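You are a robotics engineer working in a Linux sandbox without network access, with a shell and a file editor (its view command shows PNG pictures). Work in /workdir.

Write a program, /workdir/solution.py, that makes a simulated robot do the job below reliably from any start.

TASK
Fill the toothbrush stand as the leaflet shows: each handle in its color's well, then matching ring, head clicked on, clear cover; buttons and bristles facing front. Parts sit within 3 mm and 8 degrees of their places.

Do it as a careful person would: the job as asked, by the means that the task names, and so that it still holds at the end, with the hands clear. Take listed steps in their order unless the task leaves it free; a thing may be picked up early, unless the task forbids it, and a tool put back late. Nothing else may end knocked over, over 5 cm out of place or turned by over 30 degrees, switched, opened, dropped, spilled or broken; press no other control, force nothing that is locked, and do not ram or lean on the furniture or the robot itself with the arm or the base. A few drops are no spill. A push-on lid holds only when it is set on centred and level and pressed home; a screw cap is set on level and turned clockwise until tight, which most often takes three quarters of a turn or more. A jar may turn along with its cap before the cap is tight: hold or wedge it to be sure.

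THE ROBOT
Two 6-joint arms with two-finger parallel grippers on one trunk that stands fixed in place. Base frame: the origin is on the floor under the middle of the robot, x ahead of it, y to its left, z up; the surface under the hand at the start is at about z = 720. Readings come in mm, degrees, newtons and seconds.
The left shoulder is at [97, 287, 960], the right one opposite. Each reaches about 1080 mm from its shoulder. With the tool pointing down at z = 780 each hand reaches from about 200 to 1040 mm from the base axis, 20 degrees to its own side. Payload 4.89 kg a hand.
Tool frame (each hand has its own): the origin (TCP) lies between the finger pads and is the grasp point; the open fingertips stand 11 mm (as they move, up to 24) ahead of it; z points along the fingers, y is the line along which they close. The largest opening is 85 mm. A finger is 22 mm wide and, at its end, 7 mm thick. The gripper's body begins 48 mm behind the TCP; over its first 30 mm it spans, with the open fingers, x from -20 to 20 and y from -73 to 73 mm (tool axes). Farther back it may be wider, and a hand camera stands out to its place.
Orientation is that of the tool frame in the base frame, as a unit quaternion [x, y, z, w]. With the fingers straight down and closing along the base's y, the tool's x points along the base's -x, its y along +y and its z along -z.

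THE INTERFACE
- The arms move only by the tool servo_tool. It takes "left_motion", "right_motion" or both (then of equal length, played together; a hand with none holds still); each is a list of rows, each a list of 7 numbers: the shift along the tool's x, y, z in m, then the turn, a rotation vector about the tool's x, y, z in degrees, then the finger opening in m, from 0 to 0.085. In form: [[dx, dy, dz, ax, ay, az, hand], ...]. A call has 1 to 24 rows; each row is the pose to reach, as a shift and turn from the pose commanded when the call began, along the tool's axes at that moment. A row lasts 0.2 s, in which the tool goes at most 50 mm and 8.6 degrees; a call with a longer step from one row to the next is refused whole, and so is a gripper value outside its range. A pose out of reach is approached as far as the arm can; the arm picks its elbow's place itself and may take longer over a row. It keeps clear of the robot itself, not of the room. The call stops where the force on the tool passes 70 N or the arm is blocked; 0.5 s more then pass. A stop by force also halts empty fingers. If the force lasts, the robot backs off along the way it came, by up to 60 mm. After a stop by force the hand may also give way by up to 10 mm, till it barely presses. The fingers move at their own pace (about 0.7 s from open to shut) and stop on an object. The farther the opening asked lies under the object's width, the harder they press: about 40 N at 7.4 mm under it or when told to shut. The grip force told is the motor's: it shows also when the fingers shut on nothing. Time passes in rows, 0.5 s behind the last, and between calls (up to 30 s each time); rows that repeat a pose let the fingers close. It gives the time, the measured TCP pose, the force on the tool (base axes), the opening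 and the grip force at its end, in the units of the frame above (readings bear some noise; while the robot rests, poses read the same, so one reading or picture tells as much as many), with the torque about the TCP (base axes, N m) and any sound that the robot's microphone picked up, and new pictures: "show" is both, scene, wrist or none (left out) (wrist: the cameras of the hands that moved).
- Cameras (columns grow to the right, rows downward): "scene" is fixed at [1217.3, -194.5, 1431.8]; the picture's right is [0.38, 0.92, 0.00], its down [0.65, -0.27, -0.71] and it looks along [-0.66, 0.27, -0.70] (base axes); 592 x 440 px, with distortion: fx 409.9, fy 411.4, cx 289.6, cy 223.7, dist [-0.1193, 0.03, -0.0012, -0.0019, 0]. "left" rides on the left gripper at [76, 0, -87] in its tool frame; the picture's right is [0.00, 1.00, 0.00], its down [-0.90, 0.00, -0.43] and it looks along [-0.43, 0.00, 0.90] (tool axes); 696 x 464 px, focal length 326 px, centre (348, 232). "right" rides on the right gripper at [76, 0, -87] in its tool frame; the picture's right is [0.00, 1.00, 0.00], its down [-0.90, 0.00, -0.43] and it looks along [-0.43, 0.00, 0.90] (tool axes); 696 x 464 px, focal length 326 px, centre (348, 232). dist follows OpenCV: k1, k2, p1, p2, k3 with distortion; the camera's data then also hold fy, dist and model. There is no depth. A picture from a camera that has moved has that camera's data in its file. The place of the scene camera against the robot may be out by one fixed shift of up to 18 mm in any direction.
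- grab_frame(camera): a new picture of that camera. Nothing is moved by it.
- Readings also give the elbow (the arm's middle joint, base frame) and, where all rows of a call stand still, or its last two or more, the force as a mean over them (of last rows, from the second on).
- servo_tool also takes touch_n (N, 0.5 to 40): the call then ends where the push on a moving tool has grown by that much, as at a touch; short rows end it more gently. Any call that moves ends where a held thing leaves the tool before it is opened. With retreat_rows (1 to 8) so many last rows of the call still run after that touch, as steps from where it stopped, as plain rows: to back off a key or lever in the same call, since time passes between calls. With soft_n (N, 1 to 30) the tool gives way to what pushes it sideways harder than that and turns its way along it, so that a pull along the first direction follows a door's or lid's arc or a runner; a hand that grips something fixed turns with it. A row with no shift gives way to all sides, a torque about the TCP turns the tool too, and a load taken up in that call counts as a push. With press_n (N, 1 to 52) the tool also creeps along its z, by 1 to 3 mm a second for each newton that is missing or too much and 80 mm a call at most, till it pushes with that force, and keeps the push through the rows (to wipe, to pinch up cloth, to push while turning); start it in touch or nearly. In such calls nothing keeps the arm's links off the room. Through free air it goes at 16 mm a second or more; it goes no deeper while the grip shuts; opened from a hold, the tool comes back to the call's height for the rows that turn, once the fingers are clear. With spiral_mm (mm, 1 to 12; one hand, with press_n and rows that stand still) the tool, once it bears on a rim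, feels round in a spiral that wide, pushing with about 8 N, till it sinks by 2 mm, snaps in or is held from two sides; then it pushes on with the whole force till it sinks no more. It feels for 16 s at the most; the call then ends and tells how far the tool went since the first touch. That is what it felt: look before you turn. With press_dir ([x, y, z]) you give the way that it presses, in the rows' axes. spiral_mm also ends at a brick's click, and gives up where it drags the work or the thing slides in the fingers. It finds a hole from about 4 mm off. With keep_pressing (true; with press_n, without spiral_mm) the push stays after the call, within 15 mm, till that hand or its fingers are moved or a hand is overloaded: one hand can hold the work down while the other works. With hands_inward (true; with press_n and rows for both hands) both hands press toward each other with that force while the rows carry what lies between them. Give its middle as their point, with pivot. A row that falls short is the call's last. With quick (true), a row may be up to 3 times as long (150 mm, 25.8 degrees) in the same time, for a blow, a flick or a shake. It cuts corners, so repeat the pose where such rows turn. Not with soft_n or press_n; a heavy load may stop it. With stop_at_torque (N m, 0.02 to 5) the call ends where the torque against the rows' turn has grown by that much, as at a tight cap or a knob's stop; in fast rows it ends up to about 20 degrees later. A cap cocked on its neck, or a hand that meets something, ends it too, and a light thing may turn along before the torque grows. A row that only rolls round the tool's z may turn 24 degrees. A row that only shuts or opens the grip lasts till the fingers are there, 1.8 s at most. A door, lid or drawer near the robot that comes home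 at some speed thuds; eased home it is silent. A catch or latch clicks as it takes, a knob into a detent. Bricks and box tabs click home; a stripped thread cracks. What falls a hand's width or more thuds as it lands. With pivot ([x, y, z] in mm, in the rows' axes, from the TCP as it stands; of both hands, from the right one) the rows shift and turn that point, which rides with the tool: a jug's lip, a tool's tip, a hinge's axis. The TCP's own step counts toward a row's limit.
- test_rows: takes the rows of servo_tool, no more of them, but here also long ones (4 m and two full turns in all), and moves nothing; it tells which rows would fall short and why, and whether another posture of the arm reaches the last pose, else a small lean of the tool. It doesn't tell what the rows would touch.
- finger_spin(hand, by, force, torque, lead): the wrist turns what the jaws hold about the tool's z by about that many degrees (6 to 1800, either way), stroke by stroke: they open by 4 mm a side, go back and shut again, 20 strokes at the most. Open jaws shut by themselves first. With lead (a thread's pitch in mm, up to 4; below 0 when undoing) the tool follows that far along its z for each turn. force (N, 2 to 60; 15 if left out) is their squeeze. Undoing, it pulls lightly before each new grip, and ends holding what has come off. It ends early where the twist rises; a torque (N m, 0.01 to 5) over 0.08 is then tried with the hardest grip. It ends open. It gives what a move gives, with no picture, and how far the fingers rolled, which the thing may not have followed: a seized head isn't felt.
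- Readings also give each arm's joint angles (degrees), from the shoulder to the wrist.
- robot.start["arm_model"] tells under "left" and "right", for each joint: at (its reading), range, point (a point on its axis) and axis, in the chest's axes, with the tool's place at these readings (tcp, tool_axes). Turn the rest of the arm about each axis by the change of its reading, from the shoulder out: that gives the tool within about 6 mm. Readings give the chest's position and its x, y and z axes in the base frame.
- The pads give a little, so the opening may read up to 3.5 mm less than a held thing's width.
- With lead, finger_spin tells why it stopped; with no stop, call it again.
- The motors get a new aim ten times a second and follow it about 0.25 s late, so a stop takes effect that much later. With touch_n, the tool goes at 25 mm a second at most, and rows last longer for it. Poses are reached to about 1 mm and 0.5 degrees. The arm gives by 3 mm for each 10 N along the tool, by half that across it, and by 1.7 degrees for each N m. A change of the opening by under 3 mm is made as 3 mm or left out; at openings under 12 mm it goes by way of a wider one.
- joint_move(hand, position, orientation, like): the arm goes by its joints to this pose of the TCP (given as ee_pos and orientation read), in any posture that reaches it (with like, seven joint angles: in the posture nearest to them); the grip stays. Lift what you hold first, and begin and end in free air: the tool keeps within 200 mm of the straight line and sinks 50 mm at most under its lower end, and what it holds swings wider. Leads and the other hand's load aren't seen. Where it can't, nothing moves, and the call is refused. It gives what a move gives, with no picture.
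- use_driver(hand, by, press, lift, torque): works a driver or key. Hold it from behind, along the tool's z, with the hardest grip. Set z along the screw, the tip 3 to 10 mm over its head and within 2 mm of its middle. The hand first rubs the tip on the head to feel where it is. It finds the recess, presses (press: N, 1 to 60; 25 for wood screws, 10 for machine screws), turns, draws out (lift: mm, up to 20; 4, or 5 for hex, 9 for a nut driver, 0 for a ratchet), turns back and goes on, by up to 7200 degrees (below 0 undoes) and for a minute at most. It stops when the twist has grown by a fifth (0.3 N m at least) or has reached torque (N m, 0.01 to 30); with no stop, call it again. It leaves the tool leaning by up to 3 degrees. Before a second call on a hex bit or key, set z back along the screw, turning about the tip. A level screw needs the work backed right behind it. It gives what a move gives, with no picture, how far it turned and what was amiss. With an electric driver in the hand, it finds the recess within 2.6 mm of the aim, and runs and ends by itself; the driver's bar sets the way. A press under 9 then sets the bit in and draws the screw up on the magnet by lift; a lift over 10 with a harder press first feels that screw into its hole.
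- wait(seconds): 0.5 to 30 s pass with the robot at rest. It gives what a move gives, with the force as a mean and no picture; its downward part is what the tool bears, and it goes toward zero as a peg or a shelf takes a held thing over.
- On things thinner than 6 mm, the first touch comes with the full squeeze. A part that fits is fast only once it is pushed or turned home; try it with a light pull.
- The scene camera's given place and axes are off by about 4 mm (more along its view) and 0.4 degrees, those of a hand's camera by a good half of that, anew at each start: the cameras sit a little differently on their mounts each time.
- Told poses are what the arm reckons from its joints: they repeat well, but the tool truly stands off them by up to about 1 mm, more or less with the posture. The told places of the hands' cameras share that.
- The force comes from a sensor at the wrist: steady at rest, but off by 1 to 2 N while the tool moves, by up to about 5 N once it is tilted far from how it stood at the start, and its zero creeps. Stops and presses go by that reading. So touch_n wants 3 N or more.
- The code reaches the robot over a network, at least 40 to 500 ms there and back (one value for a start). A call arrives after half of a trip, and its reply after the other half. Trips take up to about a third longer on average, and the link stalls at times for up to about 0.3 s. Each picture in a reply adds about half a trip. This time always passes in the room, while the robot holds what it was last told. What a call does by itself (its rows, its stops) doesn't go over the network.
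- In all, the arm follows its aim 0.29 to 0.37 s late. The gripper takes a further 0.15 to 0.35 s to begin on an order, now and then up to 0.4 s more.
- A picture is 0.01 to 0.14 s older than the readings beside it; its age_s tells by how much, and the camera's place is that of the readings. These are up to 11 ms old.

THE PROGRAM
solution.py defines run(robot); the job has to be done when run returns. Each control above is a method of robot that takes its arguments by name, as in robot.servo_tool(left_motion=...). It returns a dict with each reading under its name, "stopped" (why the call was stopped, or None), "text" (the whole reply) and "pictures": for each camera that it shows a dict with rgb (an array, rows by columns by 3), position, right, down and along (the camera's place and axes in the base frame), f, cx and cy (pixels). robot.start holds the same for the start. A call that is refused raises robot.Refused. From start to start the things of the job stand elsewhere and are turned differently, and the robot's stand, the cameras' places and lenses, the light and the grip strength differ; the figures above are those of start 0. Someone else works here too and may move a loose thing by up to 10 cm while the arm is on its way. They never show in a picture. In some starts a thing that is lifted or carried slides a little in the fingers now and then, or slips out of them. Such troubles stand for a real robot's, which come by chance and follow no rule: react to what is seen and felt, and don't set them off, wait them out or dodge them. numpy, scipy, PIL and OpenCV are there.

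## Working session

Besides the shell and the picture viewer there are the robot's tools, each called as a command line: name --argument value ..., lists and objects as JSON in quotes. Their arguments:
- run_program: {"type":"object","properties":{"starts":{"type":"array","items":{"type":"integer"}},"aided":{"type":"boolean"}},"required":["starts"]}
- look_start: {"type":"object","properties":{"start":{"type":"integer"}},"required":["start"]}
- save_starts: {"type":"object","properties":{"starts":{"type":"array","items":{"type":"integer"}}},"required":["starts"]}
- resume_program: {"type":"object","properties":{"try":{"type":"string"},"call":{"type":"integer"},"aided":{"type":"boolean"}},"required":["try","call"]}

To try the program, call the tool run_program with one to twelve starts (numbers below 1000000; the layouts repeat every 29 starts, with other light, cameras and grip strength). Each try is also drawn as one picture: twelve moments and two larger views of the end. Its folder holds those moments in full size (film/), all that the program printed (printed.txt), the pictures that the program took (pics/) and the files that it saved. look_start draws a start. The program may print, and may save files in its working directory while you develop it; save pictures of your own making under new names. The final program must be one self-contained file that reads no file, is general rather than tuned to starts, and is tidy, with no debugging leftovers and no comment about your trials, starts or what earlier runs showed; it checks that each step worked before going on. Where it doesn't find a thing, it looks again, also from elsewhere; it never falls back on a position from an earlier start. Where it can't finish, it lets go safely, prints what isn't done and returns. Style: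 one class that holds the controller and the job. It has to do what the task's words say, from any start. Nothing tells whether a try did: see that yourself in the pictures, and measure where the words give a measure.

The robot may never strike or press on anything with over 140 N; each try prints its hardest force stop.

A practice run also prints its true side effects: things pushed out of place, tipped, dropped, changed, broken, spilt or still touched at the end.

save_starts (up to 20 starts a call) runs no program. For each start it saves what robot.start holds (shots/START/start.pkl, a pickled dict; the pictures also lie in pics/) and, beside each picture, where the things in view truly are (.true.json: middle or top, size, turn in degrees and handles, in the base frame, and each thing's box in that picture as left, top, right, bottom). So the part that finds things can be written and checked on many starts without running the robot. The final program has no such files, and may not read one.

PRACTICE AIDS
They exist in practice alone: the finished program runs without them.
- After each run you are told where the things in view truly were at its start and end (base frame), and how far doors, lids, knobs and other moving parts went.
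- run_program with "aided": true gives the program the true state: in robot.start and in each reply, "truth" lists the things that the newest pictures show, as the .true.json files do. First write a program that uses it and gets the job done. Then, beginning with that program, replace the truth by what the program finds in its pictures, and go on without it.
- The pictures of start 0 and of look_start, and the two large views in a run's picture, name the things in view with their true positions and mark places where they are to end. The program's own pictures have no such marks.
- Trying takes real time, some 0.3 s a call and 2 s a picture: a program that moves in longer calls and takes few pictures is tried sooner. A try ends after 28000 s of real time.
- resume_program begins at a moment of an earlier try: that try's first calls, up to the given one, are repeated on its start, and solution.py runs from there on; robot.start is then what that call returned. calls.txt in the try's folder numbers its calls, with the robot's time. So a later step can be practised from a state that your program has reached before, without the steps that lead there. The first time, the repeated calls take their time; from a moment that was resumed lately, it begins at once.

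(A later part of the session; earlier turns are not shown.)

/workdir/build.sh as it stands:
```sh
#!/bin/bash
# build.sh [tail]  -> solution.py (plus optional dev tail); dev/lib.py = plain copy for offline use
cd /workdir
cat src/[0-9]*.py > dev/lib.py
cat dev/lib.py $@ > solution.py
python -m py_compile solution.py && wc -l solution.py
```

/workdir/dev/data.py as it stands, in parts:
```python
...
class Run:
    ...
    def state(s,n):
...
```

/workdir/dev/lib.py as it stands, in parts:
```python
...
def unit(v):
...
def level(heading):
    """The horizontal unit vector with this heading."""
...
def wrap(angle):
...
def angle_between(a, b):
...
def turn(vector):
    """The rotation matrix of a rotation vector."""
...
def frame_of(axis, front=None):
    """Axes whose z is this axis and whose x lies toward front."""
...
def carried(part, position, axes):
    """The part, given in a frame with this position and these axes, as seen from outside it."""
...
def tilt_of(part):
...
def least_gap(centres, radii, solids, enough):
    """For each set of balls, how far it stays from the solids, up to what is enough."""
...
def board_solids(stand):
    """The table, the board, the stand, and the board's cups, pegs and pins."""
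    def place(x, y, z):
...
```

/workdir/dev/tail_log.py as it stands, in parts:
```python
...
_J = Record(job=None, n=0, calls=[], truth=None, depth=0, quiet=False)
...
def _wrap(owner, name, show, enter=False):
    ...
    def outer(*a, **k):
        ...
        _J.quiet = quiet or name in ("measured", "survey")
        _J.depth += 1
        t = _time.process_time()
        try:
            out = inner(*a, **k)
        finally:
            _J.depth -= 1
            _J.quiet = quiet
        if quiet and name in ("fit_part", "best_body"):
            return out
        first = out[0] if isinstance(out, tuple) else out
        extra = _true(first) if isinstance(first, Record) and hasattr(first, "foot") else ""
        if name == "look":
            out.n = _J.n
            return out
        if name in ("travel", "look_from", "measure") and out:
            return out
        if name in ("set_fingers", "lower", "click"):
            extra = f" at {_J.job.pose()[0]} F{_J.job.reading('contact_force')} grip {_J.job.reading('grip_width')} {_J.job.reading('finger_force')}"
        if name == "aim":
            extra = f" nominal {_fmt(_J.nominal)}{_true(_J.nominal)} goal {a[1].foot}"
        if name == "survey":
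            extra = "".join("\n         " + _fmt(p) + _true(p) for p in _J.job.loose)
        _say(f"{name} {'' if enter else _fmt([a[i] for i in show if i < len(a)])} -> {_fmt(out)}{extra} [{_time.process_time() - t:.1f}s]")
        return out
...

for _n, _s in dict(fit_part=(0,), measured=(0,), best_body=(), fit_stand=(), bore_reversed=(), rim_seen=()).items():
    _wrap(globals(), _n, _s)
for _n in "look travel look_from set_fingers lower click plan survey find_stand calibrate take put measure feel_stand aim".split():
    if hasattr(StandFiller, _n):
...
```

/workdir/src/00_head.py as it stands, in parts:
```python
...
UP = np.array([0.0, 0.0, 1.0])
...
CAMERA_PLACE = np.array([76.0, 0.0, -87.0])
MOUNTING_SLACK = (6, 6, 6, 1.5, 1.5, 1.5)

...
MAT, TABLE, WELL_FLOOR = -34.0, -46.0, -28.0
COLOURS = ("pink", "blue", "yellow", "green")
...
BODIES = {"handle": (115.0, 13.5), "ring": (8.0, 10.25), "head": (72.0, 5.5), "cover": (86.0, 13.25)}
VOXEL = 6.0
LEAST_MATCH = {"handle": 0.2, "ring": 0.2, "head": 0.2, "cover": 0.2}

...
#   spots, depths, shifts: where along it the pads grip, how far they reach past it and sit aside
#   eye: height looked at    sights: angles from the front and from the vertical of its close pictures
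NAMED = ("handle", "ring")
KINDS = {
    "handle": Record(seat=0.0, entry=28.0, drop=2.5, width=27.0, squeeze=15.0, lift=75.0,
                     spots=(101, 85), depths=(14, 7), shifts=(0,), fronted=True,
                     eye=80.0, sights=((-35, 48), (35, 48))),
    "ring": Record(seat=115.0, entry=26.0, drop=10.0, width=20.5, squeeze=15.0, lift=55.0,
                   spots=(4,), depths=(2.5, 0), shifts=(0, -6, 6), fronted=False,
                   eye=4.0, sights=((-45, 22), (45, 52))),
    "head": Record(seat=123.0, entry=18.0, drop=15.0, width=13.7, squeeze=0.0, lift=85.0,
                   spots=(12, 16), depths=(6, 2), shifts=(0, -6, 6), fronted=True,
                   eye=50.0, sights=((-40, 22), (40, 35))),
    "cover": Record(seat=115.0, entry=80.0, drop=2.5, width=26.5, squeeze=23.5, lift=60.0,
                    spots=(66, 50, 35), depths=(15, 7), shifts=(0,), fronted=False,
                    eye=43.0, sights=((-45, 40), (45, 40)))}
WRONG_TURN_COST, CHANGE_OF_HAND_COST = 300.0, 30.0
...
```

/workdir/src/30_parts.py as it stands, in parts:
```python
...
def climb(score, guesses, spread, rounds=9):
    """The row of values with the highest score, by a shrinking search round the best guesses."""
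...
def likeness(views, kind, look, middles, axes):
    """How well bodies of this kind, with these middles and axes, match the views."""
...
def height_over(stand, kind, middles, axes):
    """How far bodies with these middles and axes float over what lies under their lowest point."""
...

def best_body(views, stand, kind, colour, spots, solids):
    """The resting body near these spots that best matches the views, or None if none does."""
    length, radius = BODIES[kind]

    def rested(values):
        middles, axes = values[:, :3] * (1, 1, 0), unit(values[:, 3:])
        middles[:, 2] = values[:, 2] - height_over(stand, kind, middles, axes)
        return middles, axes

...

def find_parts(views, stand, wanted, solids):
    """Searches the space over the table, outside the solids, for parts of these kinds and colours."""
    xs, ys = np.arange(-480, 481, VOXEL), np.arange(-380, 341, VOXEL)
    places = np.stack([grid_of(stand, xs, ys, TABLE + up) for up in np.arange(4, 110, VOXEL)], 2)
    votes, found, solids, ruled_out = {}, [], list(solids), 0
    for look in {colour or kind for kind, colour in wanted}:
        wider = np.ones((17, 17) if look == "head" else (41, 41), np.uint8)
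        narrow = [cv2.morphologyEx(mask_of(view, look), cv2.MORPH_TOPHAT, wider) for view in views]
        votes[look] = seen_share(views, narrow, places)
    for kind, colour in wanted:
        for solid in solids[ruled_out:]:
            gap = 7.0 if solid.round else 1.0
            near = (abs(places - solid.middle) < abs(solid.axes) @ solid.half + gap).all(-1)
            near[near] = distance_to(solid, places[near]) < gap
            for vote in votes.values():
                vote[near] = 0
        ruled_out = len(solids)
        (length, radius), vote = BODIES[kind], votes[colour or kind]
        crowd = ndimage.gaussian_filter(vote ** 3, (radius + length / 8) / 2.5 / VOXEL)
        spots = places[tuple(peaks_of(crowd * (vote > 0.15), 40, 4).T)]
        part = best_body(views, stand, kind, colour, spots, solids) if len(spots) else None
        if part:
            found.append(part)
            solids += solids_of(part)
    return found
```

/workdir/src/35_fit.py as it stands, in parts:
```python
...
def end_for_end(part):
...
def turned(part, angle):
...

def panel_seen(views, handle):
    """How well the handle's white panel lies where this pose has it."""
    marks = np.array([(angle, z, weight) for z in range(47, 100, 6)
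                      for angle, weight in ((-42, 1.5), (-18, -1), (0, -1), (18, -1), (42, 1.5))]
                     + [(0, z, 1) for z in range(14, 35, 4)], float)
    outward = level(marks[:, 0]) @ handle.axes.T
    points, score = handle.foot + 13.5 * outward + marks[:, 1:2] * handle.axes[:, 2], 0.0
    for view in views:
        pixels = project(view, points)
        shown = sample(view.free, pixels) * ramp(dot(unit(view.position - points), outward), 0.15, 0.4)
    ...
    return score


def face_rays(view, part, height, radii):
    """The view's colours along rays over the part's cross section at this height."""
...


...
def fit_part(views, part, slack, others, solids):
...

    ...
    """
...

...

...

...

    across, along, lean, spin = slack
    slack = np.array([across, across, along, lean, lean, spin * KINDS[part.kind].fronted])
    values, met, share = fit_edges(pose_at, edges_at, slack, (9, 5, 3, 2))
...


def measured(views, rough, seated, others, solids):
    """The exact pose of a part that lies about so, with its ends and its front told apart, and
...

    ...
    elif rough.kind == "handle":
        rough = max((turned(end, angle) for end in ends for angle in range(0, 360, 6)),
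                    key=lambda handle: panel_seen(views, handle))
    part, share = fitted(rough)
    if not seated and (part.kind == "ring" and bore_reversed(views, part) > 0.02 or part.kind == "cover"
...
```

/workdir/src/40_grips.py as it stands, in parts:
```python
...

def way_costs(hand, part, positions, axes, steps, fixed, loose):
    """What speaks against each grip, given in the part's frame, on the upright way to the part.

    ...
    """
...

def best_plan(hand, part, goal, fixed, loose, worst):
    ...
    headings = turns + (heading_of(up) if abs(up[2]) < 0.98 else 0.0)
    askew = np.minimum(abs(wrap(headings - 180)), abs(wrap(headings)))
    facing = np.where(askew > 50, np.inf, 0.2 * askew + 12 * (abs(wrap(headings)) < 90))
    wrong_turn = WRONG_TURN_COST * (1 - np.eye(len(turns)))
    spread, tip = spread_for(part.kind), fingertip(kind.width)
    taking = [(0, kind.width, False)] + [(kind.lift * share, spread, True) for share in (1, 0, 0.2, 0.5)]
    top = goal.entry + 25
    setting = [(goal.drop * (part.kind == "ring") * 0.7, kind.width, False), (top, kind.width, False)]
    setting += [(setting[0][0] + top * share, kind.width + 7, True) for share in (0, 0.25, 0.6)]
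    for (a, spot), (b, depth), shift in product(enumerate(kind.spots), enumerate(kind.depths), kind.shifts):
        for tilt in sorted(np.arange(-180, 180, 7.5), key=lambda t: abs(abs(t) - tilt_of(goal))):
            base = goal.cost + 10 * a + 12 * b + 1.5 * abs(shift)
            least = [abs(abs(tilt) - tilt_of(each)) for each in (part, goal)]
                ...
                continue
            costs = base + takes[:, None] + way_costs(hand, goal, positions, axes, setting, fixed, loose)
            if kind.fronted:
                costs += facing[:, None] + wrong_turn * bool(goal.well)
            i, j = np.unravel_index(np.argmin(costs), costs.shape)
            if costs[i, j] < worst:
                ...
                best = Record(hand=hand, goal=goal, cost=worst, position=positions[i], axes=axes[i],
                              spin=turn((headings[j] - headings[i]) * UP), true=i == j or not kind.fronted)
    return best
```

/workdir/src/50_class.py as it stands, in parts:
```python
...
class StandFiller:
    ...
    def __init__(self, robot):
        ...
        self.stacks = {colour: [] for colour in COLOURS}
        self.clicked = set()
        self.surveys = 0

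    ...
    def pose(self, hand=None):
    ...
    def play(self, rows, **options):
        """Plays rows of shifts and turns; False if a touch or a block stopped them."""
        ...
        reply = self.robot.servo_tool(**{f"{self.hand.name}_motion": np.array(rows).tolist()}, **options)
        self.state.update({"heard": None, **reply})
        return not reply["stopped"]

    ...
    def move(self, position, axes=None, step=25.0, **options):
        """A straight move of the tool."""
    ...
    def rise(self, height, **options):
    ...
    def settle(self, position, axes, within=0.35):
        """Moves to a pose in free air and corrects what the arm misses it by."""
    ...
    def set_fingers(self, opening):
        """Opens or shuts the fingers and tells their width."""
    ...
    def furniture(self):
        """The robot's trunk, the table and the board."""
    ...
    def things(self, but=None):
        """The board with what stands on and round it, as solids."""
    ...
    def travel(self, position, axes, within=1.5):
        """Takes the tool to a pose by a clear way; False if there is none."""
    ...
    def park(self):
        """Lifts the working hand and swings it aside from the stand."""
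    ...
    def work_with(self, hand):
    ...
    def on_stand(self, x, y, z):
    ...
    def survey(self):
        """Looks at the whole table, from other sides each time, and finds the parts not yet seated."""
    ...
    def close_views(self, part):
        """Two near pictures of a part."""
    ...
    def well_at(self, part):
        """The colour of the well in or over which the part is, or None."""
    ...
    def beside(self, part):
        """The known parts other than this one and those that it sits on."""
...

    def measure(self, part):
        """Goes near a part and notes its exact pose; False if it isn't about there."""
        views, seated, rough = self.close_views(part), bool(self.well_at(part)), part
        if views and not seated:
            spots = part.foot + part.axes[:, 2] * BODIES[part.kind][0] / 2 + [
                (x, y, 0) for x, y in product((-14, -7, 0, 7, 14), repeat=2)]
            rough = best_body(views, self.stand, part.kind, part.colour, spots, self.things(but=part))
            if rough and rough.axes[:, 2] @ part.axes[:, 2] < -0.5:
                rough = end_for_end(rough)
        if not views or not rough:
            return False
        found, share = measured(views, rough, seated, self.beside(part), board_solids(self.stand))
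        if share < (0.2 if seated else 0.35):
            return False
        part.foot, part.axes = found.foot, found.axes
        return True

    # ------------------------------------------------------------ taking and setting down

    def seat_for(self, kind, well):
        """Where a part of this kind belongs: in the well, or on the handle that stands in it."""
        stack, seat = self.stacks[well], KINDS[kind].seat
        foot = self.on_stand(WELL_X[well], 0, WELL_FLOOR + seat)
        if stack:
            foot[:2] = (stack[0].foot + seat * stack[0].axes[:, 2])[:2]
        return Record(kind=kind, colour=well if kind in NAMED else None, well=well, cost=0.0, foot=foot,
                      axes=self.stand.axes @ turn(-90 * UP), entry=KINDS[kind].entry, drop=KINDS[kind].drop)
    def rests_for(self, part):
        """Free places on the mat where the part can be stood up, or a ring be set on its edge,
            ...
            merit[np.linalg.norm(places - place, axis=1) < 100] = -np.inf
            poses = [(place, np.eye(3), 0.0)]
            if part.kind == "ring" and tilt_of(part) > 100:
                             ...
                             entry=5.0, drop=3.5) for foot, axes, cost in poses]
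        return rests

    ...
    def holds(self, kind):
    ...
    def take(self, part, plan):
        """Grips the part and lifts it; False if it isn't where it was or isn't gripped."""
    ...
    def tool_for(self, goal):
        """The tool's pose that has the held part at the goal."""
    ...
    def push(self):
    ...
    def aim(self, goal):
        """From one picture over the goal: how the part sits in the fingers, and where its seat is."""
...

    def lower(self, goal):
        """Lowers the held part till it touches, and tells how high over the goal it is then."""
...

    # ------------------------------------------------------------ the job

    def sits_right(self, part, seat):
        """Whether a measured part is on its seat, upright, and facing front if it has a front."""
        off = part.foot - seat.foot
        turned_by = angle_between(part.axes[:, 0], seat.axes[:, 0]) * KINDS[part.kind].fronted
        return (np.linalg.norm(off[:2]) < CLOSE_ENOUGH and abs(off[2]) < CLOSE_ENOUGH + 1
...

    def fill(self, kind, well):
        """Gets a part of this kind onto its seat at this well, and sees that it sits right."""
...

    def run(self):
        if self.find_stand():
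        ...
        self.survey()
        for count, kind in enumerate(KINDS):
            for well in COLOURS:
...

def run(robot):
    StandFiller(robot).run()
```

```bash
cd /workdir && cp -r src dev/src_014 && python - <<'E'
import re
def sub(f,a,b,n=1):
    s=open(f).read(); assert s.count(a)>=1,(f,a); assert n==0 or s.count(a)==n,(f,a,s.count(a)); open(f,'w').write(s.replace(a,b))
H='src/00_head.py'
sub(H,'MOUNTING_SLACK = (6, 6, 6, 1.5, 1.5, 1.5)','MOUNTING_SLACK = (3, 3, 3, 0.3, 0.3, 0.3)')
sub(H,'''VOXEL = 6.0
LEAST_MATCH = {"handle": 0.2, "ring": 0.2, "head": 0.2, "cover": 0.2}''','''VOXEL, LEAST_MATCH = 6.0, 0.2''')
sub(H,'''#   eye: height looked at''','''#   askew: for a part with a front, the cost of pads turned 0, 15 ... 90 degrees from its sides
#   eye: height looked at''')
sub(H,'shifts=(0,), fronted=True,','shifts=(0,), askew=(0, 3, 6, 9, 150, 150, 150),')
sub(H,'shifts=(0, -6, 6), fronted=False,','shifts=(0, -6, 6), askew=None,')
sub(H,'shifts=(0, -6, 6), fronted=True,','shifts=(0, -6, 6), askew=(0, 3, 10, 60, 60, 45, 35),')
sub(H,'shifts=(0,), fronted=False,','shifts=(0,), askew=None,')
sub(H,'NAMED = ("handle", "ring")','NAMED, FRONTED = ("handle", "ring"), ("handle", "head")')

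P='src/30_parts.py'
s=open(P).read()
a=s.index('def best_body'); b=s.index('def find_parts')
s=s[:a]+'''def bodies_near(views, stand, kind, colour, spots, solids):
    """The upright and the fallen body near these spots that best match the views, if they do; the
    likelier one first."""
    length, radius = BODIES[kind]

    def rested(values):
        middles, axes = values[:, :3] * (1, 1, 0), unit(values[:, 3:])
        middles[:, 2] = values[:, 2] - height_over(stand, kind, middles, axes)
        return middles, axes

    def score(values):
        middles, axes = rested(values)
        room = least_gap(middles[:, None], np.array([min(length / 2, radius) - 3]), solids, 1)
        return (room > 0) * likeness(views, kind, colour or kind, middles, axes) - abs(values[:, 2]) / 100

    found = []
    fallen = np.vstack([level(np.arange(0, 180, 15.0)), unit(level(np.arange(0, 360, 30.0)) + 0.6 * UP)])
    for leans, sway in (([UP], 0.0), (fallen, 0.09)):
        guesses = np.array([[x, y, 0, *lean] for x, y, _ in spots for lean in leans])
        best, match = climb(score, guesses, np.r_[[4 + length * sway] * 2, 20 * sway, [1.5 * sway] * 3])
        (middle,), (axis,) = rested(best[None])
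        axis = axis * np.copysign(1, axis[2])
        part = Record(kind=kind, colour=colour, foot=middle - axis * length / 2, axes=frame_of(axis))
        if match > LEAST_MATCH and (tilt_of(part) > 15 or not sway):
            found.append((match - 0.02 * bool(sway), faced(views, [part]) if kind == "handle" else part))
    return [part for _, part in sorted(found, key=lambda each: -each[0])]


'''+s[b:]
s=s.replace('''        part = best_body(views, stand, kind, colour, spots, solids) if len(spots) else None
        if part:
''','''        for part in bodies_near(views, stand, kind, colour, spots, solids)[:1] if len(spots) else ():
''')
open(P,'w').write(s)

F='src/35_fit.py'
sub(F,'''def face_rays''','''def faced(views, handles):
    """The one of these poses, turned about its axis, that best shows the handle's panel."""
    return max((turned(handle, angle) for handle in handles for angle in range(0, 360, 6)),
               key=lambda handle: panel_seen(views, handle))


def face_rays''')
sub(F,'''        rough = max((turned(end, angle) for end in ends for angle in range(0, 360, 6)),
                    key=lambda handle: panel_seen(views, handle))
''','''        rough = faced(views, ends)
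''')
sub(F,'spin * KINDS[part.kind].fronted','spin * (part.kind in FRONTED)')
sub(F,'''def panel_seen''','''def raised(part, height):
    return carried(part, height * UP, np.eye(3))


def panel_seen''')

G='src/40_grips.py'
sub(G,'''def way_costs''','''def setting_steps(goal):
    """The heights and openings that the hand goes through when it sets a part at this goal."""
    width, top = KINDS[goal.kind].width, goal.entry + 25
    low = 0.7 * goal.drop * (goal.kind == "ring")
    return [(low, width, False), (top, width, False)] + [(low + top * share, width + 7, True)
                                                         for share in (0, 0.25, 0.6)]


def way_costs''')
sub(G,'''    askew = np.minimum(abs(wrap(headings - 180)), abs(wrap(headings)))
    facing = np.where(askew > 50, np.inf, 0.2 * askew + 12 * (abs(wrap(headings)) < 90))
    wrong_turn = WRONG_TURN_COST * (1 - np.eye(len(turns)))
''','''    turn_costs = np.zeros((len(turns), len(turns)))
    if part.kind in FRONTED:
        askew = np.interp(90 - abs(abs(wrap(headings)) - 90), np.arange(0, 91, 15), kind.askew)
        turn_costs += (askew + 12 * (abs(wrap(headings)) < 90))[:, None]
        turn_costs += WRONG_TURN_COST * bool(goal.well) * (1 - np.eye(len(turns)))
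''')
sub(G,'''    top = goal.entry + 25
    setting = [(goal.drop * (part.kind == "ring") * 0.7, kind.width, False), (top, kind.width, False)]
    setting += [(setting[0][0] + top * share, kind.width + 7, True) for share in (0, 0.25, 0.6)]
''','')
sub(G,'base = goal.cost + 10','base = 10')
sub(G,'''            costs = base + takes[:, None] + way_costs(hand, goal, positions, axes, setting, fixed, loose)
            if kind.fronted:
                costs += facing[:, None] + wrong_turn * bool(goal.well)
''','''            sets = way_costs(hand, goal, positions, axes, setting_steps(goal), fixed, loose)
            costs = base + takes[:, None] + sets + turn_costs
''')
sub(G,'true=i == j or not kind.fronted)','true=i == j)')

C='src/50_class.py'
s=open(C).read()
def between(a,b,new):
    global s
    i=s.index(a); j=s.index(b,i); s=s[:i]+new+s[j:]
s=s.replace('''        self.clicked = set()
''','''        self.snapped = False
        self.clicked = set()
''')
s=s.replace('''        self.state.update({"heard": None, **reply})
''','''        self.state.update(reply)
        self.snapped |= "snap" in str(reply.get("heard"))
''')
between('    def measure(self','    # ------------------------------------------------------------ taking','''    def measure(self, part):
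        """Goes near a part and notes its exact pose; False if it isn't about there."""
        seated, views = bool(self.well_at(part)), []
        for _ in range(2):
            views += self.close_views(part)
            if not views:
                return False
            guesses = [raised(part, height) for height in ((0, 6, 12) if seated else (0,))]
            if not seated:
                spots = part.foot + part.axes[:, 2] * BODIES[part.kind][0] / 2 + [
                    (x, y, 0) for x, y in product(range(-21, 22, 7), repeat=2)]
                guesses += [body if body.axes[:, 2] @ part.axes[:, 2] > -0.5 else end_for_end(body)
                            for body in bodies_near(views, self.stand, part.kind, part.colour, spots,
                                                    self.things(but=part))]
            fits = [measured(views, guess, seated, self.beside(part), board_solids(self.stand))
                    for guess in guesses]
            found, share = max(fits, key=lambda fit: fit[1] + 0.05 * (abs(fit[0].axes[2, 2]) > 0.9999))
            if share < (0.2 if seated else 0.35):
                return False
            well_seen = part.kind != "handle" or angle_between(found.axes[:, 0], part.axes[:, 0]) < 35
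            part.foot, part.axes = found.foot, found.axes
            if well_seen:
                break
        return True

''')
s=s.replace('well=well, cost=0.0, foot=foot,','well=well, foot=foot,')
between('            poses = [(place, np.eye(3), 0.0)]','        return rests','''            poses = [(place, np.eye(3))]
            if part.kind == "ring" and tilt_of(part) > 100:
                poses = [(place + 10.25 * UP - 4 * level(heading), frame_of(level(heading)))
                         for heading in range(0, 360, 45)]
            rests += [Record(kind=part.kind, colour=part.colour, well=None, foot=foot, axes=axes,
                             entry=12.0, drop=3.5) for foot, axes in poses]
''')
between('    def lower(self','    # ------------------------------------------------------------ the job','''    def height_at(self, goal):
        """How high over the goal the held part is."""
        return self.pose()[0][2] - self.tool_for(goal)[0][2]

    def lower(self, goal, bottom):
        """Lowers the held part till it touches; on a rim it feels round for the way in."""
        position, axes = self.tool_for(goal)
        over = position + (goal.entry + 6) * UP
        if not (self.move(over, axes, touch_n=7) and self.settle(over, axes)):
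            return
        self.move(position + bottom * UP, axes, step=5, touch_n=9 if goal.kind == "handle" else 5)
        if goal.well and goal.drop < self.height_at(goal) < goal.entry + 4:
            self.play([[0.0] * 6] * 2, press_n=8, spiral_mm=6, press_dir=(-UP @ axes).tolist())
            self.ease()

    def nudge(self, height):
        self.play([[*(height * UP) @ self.pose()[1], 0, 0, 0]] * 2)

    def ease(self):
        for _ in range(8):
            if self.push() > 5:
                self.nudge(self.push() / 3)

    def click(self, goal):
        """Presses the held head down its shaft till it snaps."""
        for _ in range(16):
            if self.snapped or self.push() > 55 or self.height_at(goal) < -8:
                break
            self.nudge(-3 if self.push() < 40 else -1.5)
        self.ease()
        if self.snapped:
            self.clicked.add(goal.well)

    def put(self, goal, true=True):
        """Carries the held part to the goal and leaves it there; False if it doesn't get there.

        A head is pressed home only if it is turned true; else it is left loose on its shaft.
        """
        position, axes = self.tool_for(goal)
        if not self.travel(position + (goal.entry + 25) * UP, axes):
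            return False
        on_shaft, self.snapped = goal.kind == "head" and goal.well, False
        for _ in range(3):
            if not self.holds(goal.kind):
                break
            self.aim(goal)
            self.lower(goal, goal.drop - 2 if on_shaft and not true else -2 if on_shaft else -goal.drop - 2)
            if self.height_at(goal) < goal.drop and self.holds(goal.kind):
                if on_shaft and true:
                    self.click(goal)
                self.let_go(goal, goal.entry + 25)
                return True
            self.rise(goal.entry + 25 - self.height_at(goal))
        return False

    def let_go(self, place, lift):
        """Opens the fingers and lifts them clear; the part is then a loose one at this place."""
        self.set_fingers(KINDS[place.kind].width + 7)
        self.held = None
        self.loose.append(raised(place, 0))
        self.rise(max(lift, KINDS[place.kind].lift))

    def set_aside(self):
        """Stands the held part on a free place, or else leaves it on what lies under it."""
        spins = turn(np.arange(0, 360, 15.0)[:, None] * UP)
        positions, axes = spins @ (-self.held.foot @ self.held.axes), spins @ self.held.axes.T
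        for rest in self.rests_for(carried(self.held, *self.pose())):
            costs = way_costs(self.hand, rest, positions, axes, setting_steps(rest), self.furniture(),
                              self.things()[2:])
            rest.axes = rest.axes @ spins[np.argmin(costs)]
            if np.isfinite(costs.min()) and self.holds(rest.kind) and self.put(rest):
                return True
        if not self.holds(self.held.kind):
            return False
        self.rise(self.on_stand(0, 0, TABLE)[2] - self.pose()[0][2], touch_n=4)
        self.let_go(carried(self.held, *self.pose()), 100)
        return True

    def carry(self, part, plan):
        """Takes the part to the plan's goal, or aside if it won't go there. Gives the part as it
        is left, or None if it has slipped from the fingers."""
        plan.goal.axes = plan.goal.axes @ plan.spin
        if not self.take(part, plan):
            return part
        if self.put(plan.goal, plan.true) or self.set_aside():
            return self.loose[-1]
        self.held = None
        return None

''')
s=s.replace("seat.axes[:, 0]) * KINDS[part.kind].fronted","seat.axes[:, 0]) * (part.kind in FRONTED)")
between('    def fill(self','    def run(self','''    def choose(self, seat, shunned):
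        """The nearest loose part for a seat, other than at the shunned places; or None."""
        fitting = [part for part in self.loose if (part.kind, part.colour) == (seat.kind, seat.colour)
                   and all(np.linalg.norm(part.foot - place) > 20 for place in shunned)]
        return min(fitting, key=lambda part: np.linalg.norm((part.foot - seat.foot)[:2]), default=None)

    def fill(self, kind, well):
        """Gets a part of this kind onto its seat at this well, and sees that it sits right."""
        part, shunned, searches = None, [], 0
        for _ in range(14):
            seat = self.seat_for(kind, well)
            part = part or self.choose(seat, shunned)
            if part is None or not self.measure(part):
                part, searches = None, searches + 1
                if searches > 4:
                    break
                self.survey()
            elif self.sits_right(part, seat) or kind == "head" and well in self.clicked:
                self.loose = [other for other in self.loose if other is not part]
                self.stacks[well].append(part)
                break
            else:
                plan = self.plan(part, [seat]) or self.plan(part, self.rests_for(part))
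                if plan is None:
                    shunned.append(part.foot)
                    part = None
                elif plan.hand is not self.hand:
                    self.work_with(plan.hand)
                else:
                    part = self.carry(part, plan)
                    if part is None:
                        self.survey()

''')
between('        for count, kind in enumerate(KINDS):','\n\ndef run(robot)','''        for (count, kind), well in product(enumerate(KINDS), 2 * COLOURS):
            if len(self.stacks[well]) == count:
                self.fill(kind, well)
        self.park()
        for well, stack in self.stacks.items():
            for count, kind in enumerate(KINDS):
                if count >= len(stack) or not self.sits_right(stack[count], self.seat_for(kind, well)):
                    print(f"Not done: the {kind} at the {well} well.")
''')
open(C,'w').write(s)
T='dev/tail_log.py'
sub(T,'best_body=()','bodies_near=()')
sub(T,'("fit_part", "best_body")','("fit_part", "bodies_near", "bore_reversed_", "rim_seen_")')
sub(T,'measure feel_stand aim"','measure feel_stand aim set_aside"')
sub(T,'''extra = f" at {_J.job.pose()[0]} F''','''extra = (f" h={_J.job.height_at(a[1]):.1f}" if name != "set_fingers" else "") + f" at {_J.job.pose()[0]} F''')
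E
./build.sh dev/tail_log.py; cat dev/t_plan.py
```

```text
1634 solution.py
from data import *
def part_of(t):
    k=kind_of(t); L={'handle':70.5,'ring':4,'head':36,'cover':43}[k]
    if t['tilt'] not in (0,180): return None
    A=turn((t['yaw']-90)*UP)@turn((t['tilt'],0,0))
    return Record(kind=k,colour=t['name'].split()[0] if k in('handle','ring') else None,foot=np.array(t['centre'],float)-L*A[:,2],axes=A)
class R:
    start=pickle.load(open('/workdir/shots/0/start.pkl','rb'))
for s in map(int,sys.argv[1:]):
    j=StandFiller(R); j.stand=true_stand(s)
    for h in j.hands: h.stand=j.stand
    j.hand=j.hands[1]
    j.loose=[p for p in (part_of(t) for t in truth(s) if kind_of(t) in BODIES) if p]
    for kind in KINDS:
        for c in COLOURS:
            seat=j.seat_for(kind,c); f=[p for p in j.loose if p.kind==kind and p.colour in (None,c)]
            if not f: continue
            p=min(f,key=lambda p:np.linalg.norm(p.foot-seat.foot)); t0=time.time(); pl=j.plan(p,[seat])
            if pl: j.hand=pl.hand
            print(s,kind,c,p.foot, pl and f"{pl.hand.name} c{pl.cost:.0f} {pl.position} tilt{angle_between(pl.axes[:,2],-UP):.0f} cam{heading_of(pl.axes[:,0]):.0f} {pl.true}",round(time.time()-t0,1))
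            j.loose=[q for q in j.loose if q is not p]; j.stacks[c].append(seat)
```

```bash
cd /workdir && python - <<'E'
s=open('src/50_class.py').read()
a="self.lower(goal, goal.drop - 2 if on_shaft and not true else -2 if on_shaft else -goal.drop - 2)"
assert a in s
s=s.replace(a,"self.lower(goal, goal.drop - 2 if on_shaft and not true else -4)")
open('src/50_class.py','w').write(s)
E
./build.sh dev/tail_log.py; cd dev; time python t_plan.py $(seq 0 28) > /tmp/plan.txt; grep -E 'None|False' /tmp/plan.txt | grep -v 'ring.*False\|cover.*False' | cut -c1-150; awk '{for(i=1;i<=NF;i++) if($i ~ /^c[0-9]+$/ && substr($i,2)+0>70) print}' /tmp/plan.txt | cut -c1-150; cd ..; python tab.py 3 10 14 25 2>/dev/null | head -40
```

```text
1634 solution.py
3 ring yellow [ 483. -262.  728.] None 0.0
3 head yellow [ 710. -137.  732.] None 2.2
4 head yellow [ 710. -137.  732.] None 2.2
5 ring pink [ 553. -160.  728.] None 0.0
5 ring blue [ 803. -201.  720.] None 0.6
5 head yellow [710. -37. 732.] None 2.2
18 ring pink [ 454. -215.  728.] None 0.0
==  3 16 cam [ 384.6 -255.7 1667.1] (440, 592, 3) 402 326.0 (464, 696, 3) L [583.7, 241.8, 1049.7] R [660.6, -298.0, 1000.1] [0.0, 0.0, 959.9]
   H g 405,-32,803 y-55; b 480,-32,803 y40; p 880,-32,803 y-30; y 955,-32,803 y60
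   B  590,-137,768 y25;  650,-137,768 y-40;  710,-138,768 y10;  770,-137,768 y55
   R y 483,-263,724 y-148 T180; p 548,-251,724 y79; g 815,-187,736 y0; b 875,-218,736 y-26
   C  374,-181,775 y150;  446,-160,775 y20;  803,29,775 y-98;  955,-174,775 y29
==  10 16 cam [ 809.  -305.2 1679.4] (440, 592, 3) 452 326.0 (464, 696, 3) L [513.1, 225.6, 990.3] R [610.5, -216.0, 1041.4] [-0.1, -0.1, 960.2]
   H g 405,18,803 y-55; b 480,18,803 y40; p 880,18,803 y-30; y 955,18,803 y60
   B  590,-87,768 y25;  650,-87,768 y-40;  710,-88,768 y10;  770,-87,768 y55
   R y 517,-199,724 y64; p 567,-193,731 y105 T54; g 815,-137,736 y0; b 880,-137,736 y0
   C  375,129,733 y0 T90;  594,-130,775 y40;  775,134,733 y2 T90;  831,141,733 y-1 T90
==  14 16 cam [ 501.6 -101.9 1650.1] (440, 592, 3) 435 326.0 (464, 696, 3) L [507.7, 353.1, 1046.2] R [545.0, -131.2, 1054.7] [0.0, 0.1, 960.0]
   H g 405,168,803 y-55; b 480,168,803 y40; p 880,168,803 y-30; y 955,168,803 y60
   B  590,63,768 y25;  650,63,768 y-40;  710,62,768 y10;  770,63,768 y55
   R p 480,-32,736 y-135; y 573,-3,736 y169; g 815,13,736 y0; b 880,13,736 y0
   C  421,226,775 y71;  539,272,749 y174 T68;  866,271,751 y-51 T64;  896,-36,775 y77
==  25 16 cam [ 715.3  232.9 1736.9] (440, 592, 3) 470 326.0 (464, 696, 3) L [488.6, 609.9, 1042.9] R [470.4, 59.4, 1077.5] [0.0, -0.2, 959.9]
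   H g 380,334,803 y-10; b 433,387,803 y85; p 716,670,803 y15; y 769,723,803 y105
   B  585,391,768 y70;  627,433,768 y5;  670,476,768 y55;  712,518,768 y100
   R p 592,261,736 y95; y 618,354,736 y44; g 779,515,736 y45; b 846,540,736 y15
   C  250,348,733 y-90 T90;  523,313,775 y-125;  580,698,733 y50 T90;  586,624,775 y-35
real	2m12.441s
user	2m12.530s
sys	0m0.044s
```

```bash
cd /workdir && grep -E '^(3|4|5|6) (head|ring)' /tmp/plan.txt | cut -c1-150; python tab.py 4 5 2>/dev/null
```

```text
3 ring pink [ 548. -251.  720.] right c2 [ 0.    0.   26.35] tilt0 cam-75 False 0.0
3 ring blue [ 875. -218.  732.] right c0 [ 0.    0.   26.35] tilt0 cam-60 False 0.1
3 ring yellow [ 483. -262.  728.] None 0.0
3 ring green [ 815. -187.  732.] right c0 [ 0.    0.   26.35] tilt0 cam-90 False 0.1
3 head pink [ 590. -137.  732.] right c8 [ 0.    0.   31.07] tilt0 cam15 True 0.1
3 head blue [ 650. -137.  732.] right c16 [-2.16  1.24 30.9 ] tilt8 cam-30 True 0.6
3 head yellow [ 710. -137.  732.] None 2.2
3 head green [ 770. -137.  732.] right c21 [ 4.77  1.28 30.42] tilt15 cam15 True 0.9
4 ring pink [ 508. -231.  732.] right c0 [ 0.    0.   26.35] tilt0 cam-30 False 0.0
4 ring blue [ 874. -216.  732.] right c0 [ 0.    0.   26.35] tilt0 cam-45 False 0.1
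4 ring yellow [ 605. -219.  732.] right c0 [ 0.    0.   26.35] tilt0 cam30 False 0.1
4 ring green [ 815. -187.  732.] right c2 [ 0.    0.   26.35] tilt0 cam-150 False 0.1
4 head pink [ 590. -137.  732.] right c8 [ 0.    0.   31.07] tilt0 cam15 True 0.1
4 head blue [ 650. -137.  732.] right c16 [-2.16  1.24 30.9 ] tilt8 cam-30 True 0.6
4 head yellow [ 710. -137.  732.] None 2.2
4 head green [ 770. -137.  732.] right c21 [ 4.77  1.28 30.42] tilt15 cam15 True 0.9
5 ring pink [ 553. -160.  728.] None 0.0
5 ring blue [ 803. -201.  720.] None 0.6
5 ring green [815. -87. 732.] left c0 [ 0.    0.   26.35] tilt0 cam-120 False 0.1
5 head pink [590. -37. 732.] left c10 [ 0.    0.   31.07] tilt0 cam15 True 0.2
5 head blue [650. -37. 732.] left c18 [-2.16  1.24 30.9 ] tilt8 cam-30 True 0.7
5 head yellow [710. -37. 732.] None 2.2
5 head green [770. -37. 732.] left c23 [ 2.16  1.24 30.9 ] tilt8 cam30 True 1.0
6 ring pink [ 512. -100.  720.] left c11 [ 0.    6.   26.35] tilt0 cam-90 False 0.1
6 ring blue [861. -15. 732.] left c0 [ 0.    0.   26.35] tilt0 cam-75 False 0.1
6 ring yellow [412. -67. 732.] left c0 [ 0.    0.   26.35] tilt0 cam-165 False 0.0
6 head pink [590.  13. 732.] left c10 [ 0.    0.   31.07] tilt0 cam15 True 0.2
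6 head blue [650.  13. 732.] left c18 [-2.16  1.24 30.9 ] tilt8 cam-30 True 0.7
6 head yellow [710.  12. 732.] left c24 [ 0.    0.   31.07] tilt0 cam30 True 1.2
6 head green [770.  13. 732.] left c22 [ 0.    0.   31.07] tilt0 cam-30 True 1.0
==  4 16 cam [ 567.3 -292.5 1655.3] (440, 592, 3) 476 326.0 (464, 696, 3) L [536.5, 162.4, 1035.7] R [624.6, -355.2, 1061.9] [-0.1, 0.0, 959.8]
   H g 405,-32,803 y-55; b 480,-32,803 y40; p 880,-32,803 y-30; y 955,-32,803 y60
   B  590,-137,768 y25;  650,-137,768 y-40;  710,-137,768 y10;  770,-137,768 y55
   R p 508,-231,736 y-58; y 605,-219,736 y-120; g 815,-187,736 y0; b 874,-216,736 y-40
   C  409,-147,775 y-34;  512,75,743 y-12 T77;  850,-117,775 y0;  957,-191,775 y20
==  5 16 cam [ 875.3 -199.2 1668.9] (440, 592, 3) 450 326.0 (464, 696, 3) L [569.4, 310.0, 1050.2] R [528.4, -186.3, 1067.1] [0.0, 0.1, 960.0]
   H g 405,68,803 y-55; b 480,68,803 y40; p 880,68,803 y-30; y 955,68,803 y60
   B  590,-37,768 y25;  650,-37,768 y-40;  710,-37,768 y10;  770,-37,768 y55
   R y 391,-143,730 y180 T53; p 553,-160,724 y-34 T180; b 803,-201,724 y-8; g 815,-87,736 y0
   C  437,-59,775 y102;  528,165,763 y150;  764,176,745 y11 T74;  912,132,775 y139
```

run_program --starts '[3,10]' --aided true

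```text
start 3: the program ran to its end; ended at 151 s after 67 calls; force stops 0; side effects: none; picture: runs/015_start3/film.png
truly, at the start (base frame, mm): pink sonic handle middle [880.0, -32.0, 803.0], turned -30.0 degrees; pink name ring middle [548.0, -251.0, 724.0], turned 79.0 degrees; brush cover middle [446.0, -160.0, 775.0], turned 20.0 degrees; blue sonic handle middle [480.0, -32.0, 803.0], turned 40.0 degrees; blue name ring middle [875.0, -218.0, 736.0], turned -26.0 degrees; brush cover middle [374.0, -181.0, 775.0], turned 150.0 degrees; yellow sonic handle middle [955.0, -32.0, 803.0], turned 60.0 degrees; yellow name ring middle [483.0, -263.0, 724.0], turned -148.0 degrees; brush cover middle [955.0, -174.0, 775.0], turned 29.0 degrees; green sonic handle middle [405.0, -32.0, 803.0], turned -55.0 degrees; green name ring middle [815.0, -187.0, 736.0], turned 0.0 degrees; brush cover middle [803.0, 29.0, 775.0], turned -98.0 degrees; sonic brush head middle [590.0, -137.0, 768.0], turned 25.0 degrees; sonic brush head middle [650.0, -137.0, 768.0], turned -40.0 degrees; sonic brush head middle [710.0, -138.0, 768.0], turned 10.0 degrees; sonic brush head middle [770.0, -137.0, 768.0], turned 55.0 degrees
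truly, at the end (base frame, mm): pink sonic handle middle [880.0, -32.0, 803.0], turned -30.0 degrees; pink name ring middle [548.0, -251.0, 724.0], turned 79.0 degrees; brush cover middle [446.0, -160.0, 775.0], turned 20.0 degrees; blue sonic handle middle [480.0, -32.0, 803.0], turned 40.0 degrees; blue name ring middle [875.0, -218.0, 736.0], turned -26.0 degrees; brush cover middle [374.0, -181.0, 775.0], turned 150.0 degrees; yellow sonic handle middle [955.0, -32.0, 803.0], turned 60.0 degrees; yellow name ring middle [483.0, -263.0, 724.0], turned -148.0 degrees; brush cover middle [955.0, -174.0, 775.0], turned 29.0 degrees; green sonic handle middle [405.0, -32.0, 803.0], turned -55.0 degrees; green name ring middle [815.0, -187.0, 736.0], turned 0.0 degrees; brush cover middle [803.0, 29.0, 775.0], turned -98.0 degrees; sonic brush head middle [590.0, -137.0, 768.0], turned 25.0 degrees; sonic brush head middle [650.0, -137.0, 768.0], turned -40.0 degrees; sonic brush head middle [710.0, -138.0, 768.0], turned 10.0 degrees; sonic brush head middle [770.0, -137.0, 768.0], turned 55.0 degrees
 self.fill(kind, well)
    ~~~~~~~~~^^^^^^^^^^^^
  File "solution.py", line 1589, in outer
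    out = inner(*a, **k)
  File "solution.py", line 1465, in fill
    if part is None or not self.measure(part):
                           ~~~~~~~~~~~~^^^^^^
  File "solution.py", line 1589, in outer
    out = inner(*a, **k)
  File "solution.py", line 1228, in measure
    views += self.close_views(part)
             ~~~~~~~~~~~~~~~~^^^^^^
  File "solution.py", line 1206, in close_views
    elif kind.fronted:
         ^^^^^^^^^^^^
AttributeError: 'types.SimpleNamespace' object has no attribute 'fronted'

start 10: the program ran to its end; ended at 169 s after 66 calls; force stops 0; side effects: none; picture: runs/015_start10/film.png
truly, at the start (base frame, mm): pink sonic handle middle [880.0, 18.0, 803.0], turned -30.0 degrees; pink name ring middle [567.0, -193.0, 731.0], turned 105.0 degrees; brush cover middle [594.0, -130.0, 775.0], turned 40.0 degrees; blue sonic handle middle [480.0, 18.0, 803.0], turned 40.0 degrees; blue name ring middle [880.0, -137.0, 736.0], turned 0.0 degrees; brush cover middle [375.0, 129.0, 733.0], turned 0.0 degrees; yellow sonic handle middle [955.0, 18.0, 803.0], turned 60.0 degrees; yellow name ring middle [517.0, -199.0, 724.0], turned 64.0 degrees; brush cover middle [831.0, 141.0, 733.0], turned -1.0 degrees; green sonic handle middle [405.0, 18.0, 803.0], turned -55.0 degrees; green name ring middle [815.0, -137.0, 736.0], turned 0.0 degrees; brush cover middle [775.0, 134.0, 733.0], turned 2.0 degrees; sonic brush head middle [590.0, -87.0, 768.0], turned 25.0 degrees; sonic brush head middle [650.0, -87.0, 768.0], turned -40.0 degrees; sonic brush head middle [710.0, -88.0, 768.0], turned 10.0 degrees; sonic brush head middle [770.0, -87.0, 768.0], turned 55.0 degrees
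truly, at the end (base frame, mm): pink sonic handle middle [880.0, 18.0, 803.0], turned -30.0 degrees; pink name ring middle [567.0, -193.0, 731.0], turned 105.0 degrees; brush cover middle [594.0, -130.0, 775.0], turned 40.0 degrees; blue sonic handle middle [480.0, 18.0, 803.0], turned 40.0 degrees; blue name ring middle [880.0, -137.0, 736.0], turned 0.0 degrees; brush cover middle [375.0, 129.0, 733.0], turned 0.0 degrees; yellow sonic handle middle [955.0, 18.0, 803.0], turned 60.0 degrees; yellow name ring middle [517.0, -199.0, 724.0], turned 64.0 degrees; brush cover middle [831.0, 141.0, 733.0], turned -1.0 degrees; green sonic handle middle [405.0, 18.0, 803.0], turned -55.0 degrees; green name ring middle [815.0, -137.0, 736.0], turned 0.0 degrees; brush cover middle [775.0, 134.0, 733.0], turned 2.0 degrees; sonic brush head middle [590.0, -87.0, 768.0], turned 25.0 degrees; sonic brush head middle [650.0, -87.0, 768.0], turned -40.0 degrees; sonic brush head middle [710.0, -88.0, 768.0], turned 10.0 degrees; sonic brush head middle [770.0, -87.0, 768.0], turned 55.0 degrees
 self.fill(kind, well)
    ~~~~~~~~~^^^^^^^^^^^^
  File "solution.py", line 1589, in outer
    out = inner(*a, **k)
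  File "solution.py", line 1465, in fill
    if part is None or not self.measure(part):
                           ~~~~~~~~~~~~^^^^^^
  File "solution.py", line 1589, in outer
    out = inner(*a, **k)
  File "solution.py", line 1228, in measure
    views += self.close_views(part)
             ~~~~~~~~~~~~~~~~^^^^^^
  File "solution.py", line 1206, in close_views
    elif kind.fronted:
         ^^^^^^^^^^^^
AttributeError: 'types.SimpleNamespace' object has no attribute 'fronted'
```

```bash
cd /workdir && ls runs | tail -3; tail -n2 runs/015*/log.txt
```

```text
014_start0
015_start10
015_start3
==> runs/015_start10/log.txt <==
  66 real 204
  66 end t=168.2

==> runs/015_start3/log.txt <==
  67 real 187
  67 end t=151.2
```

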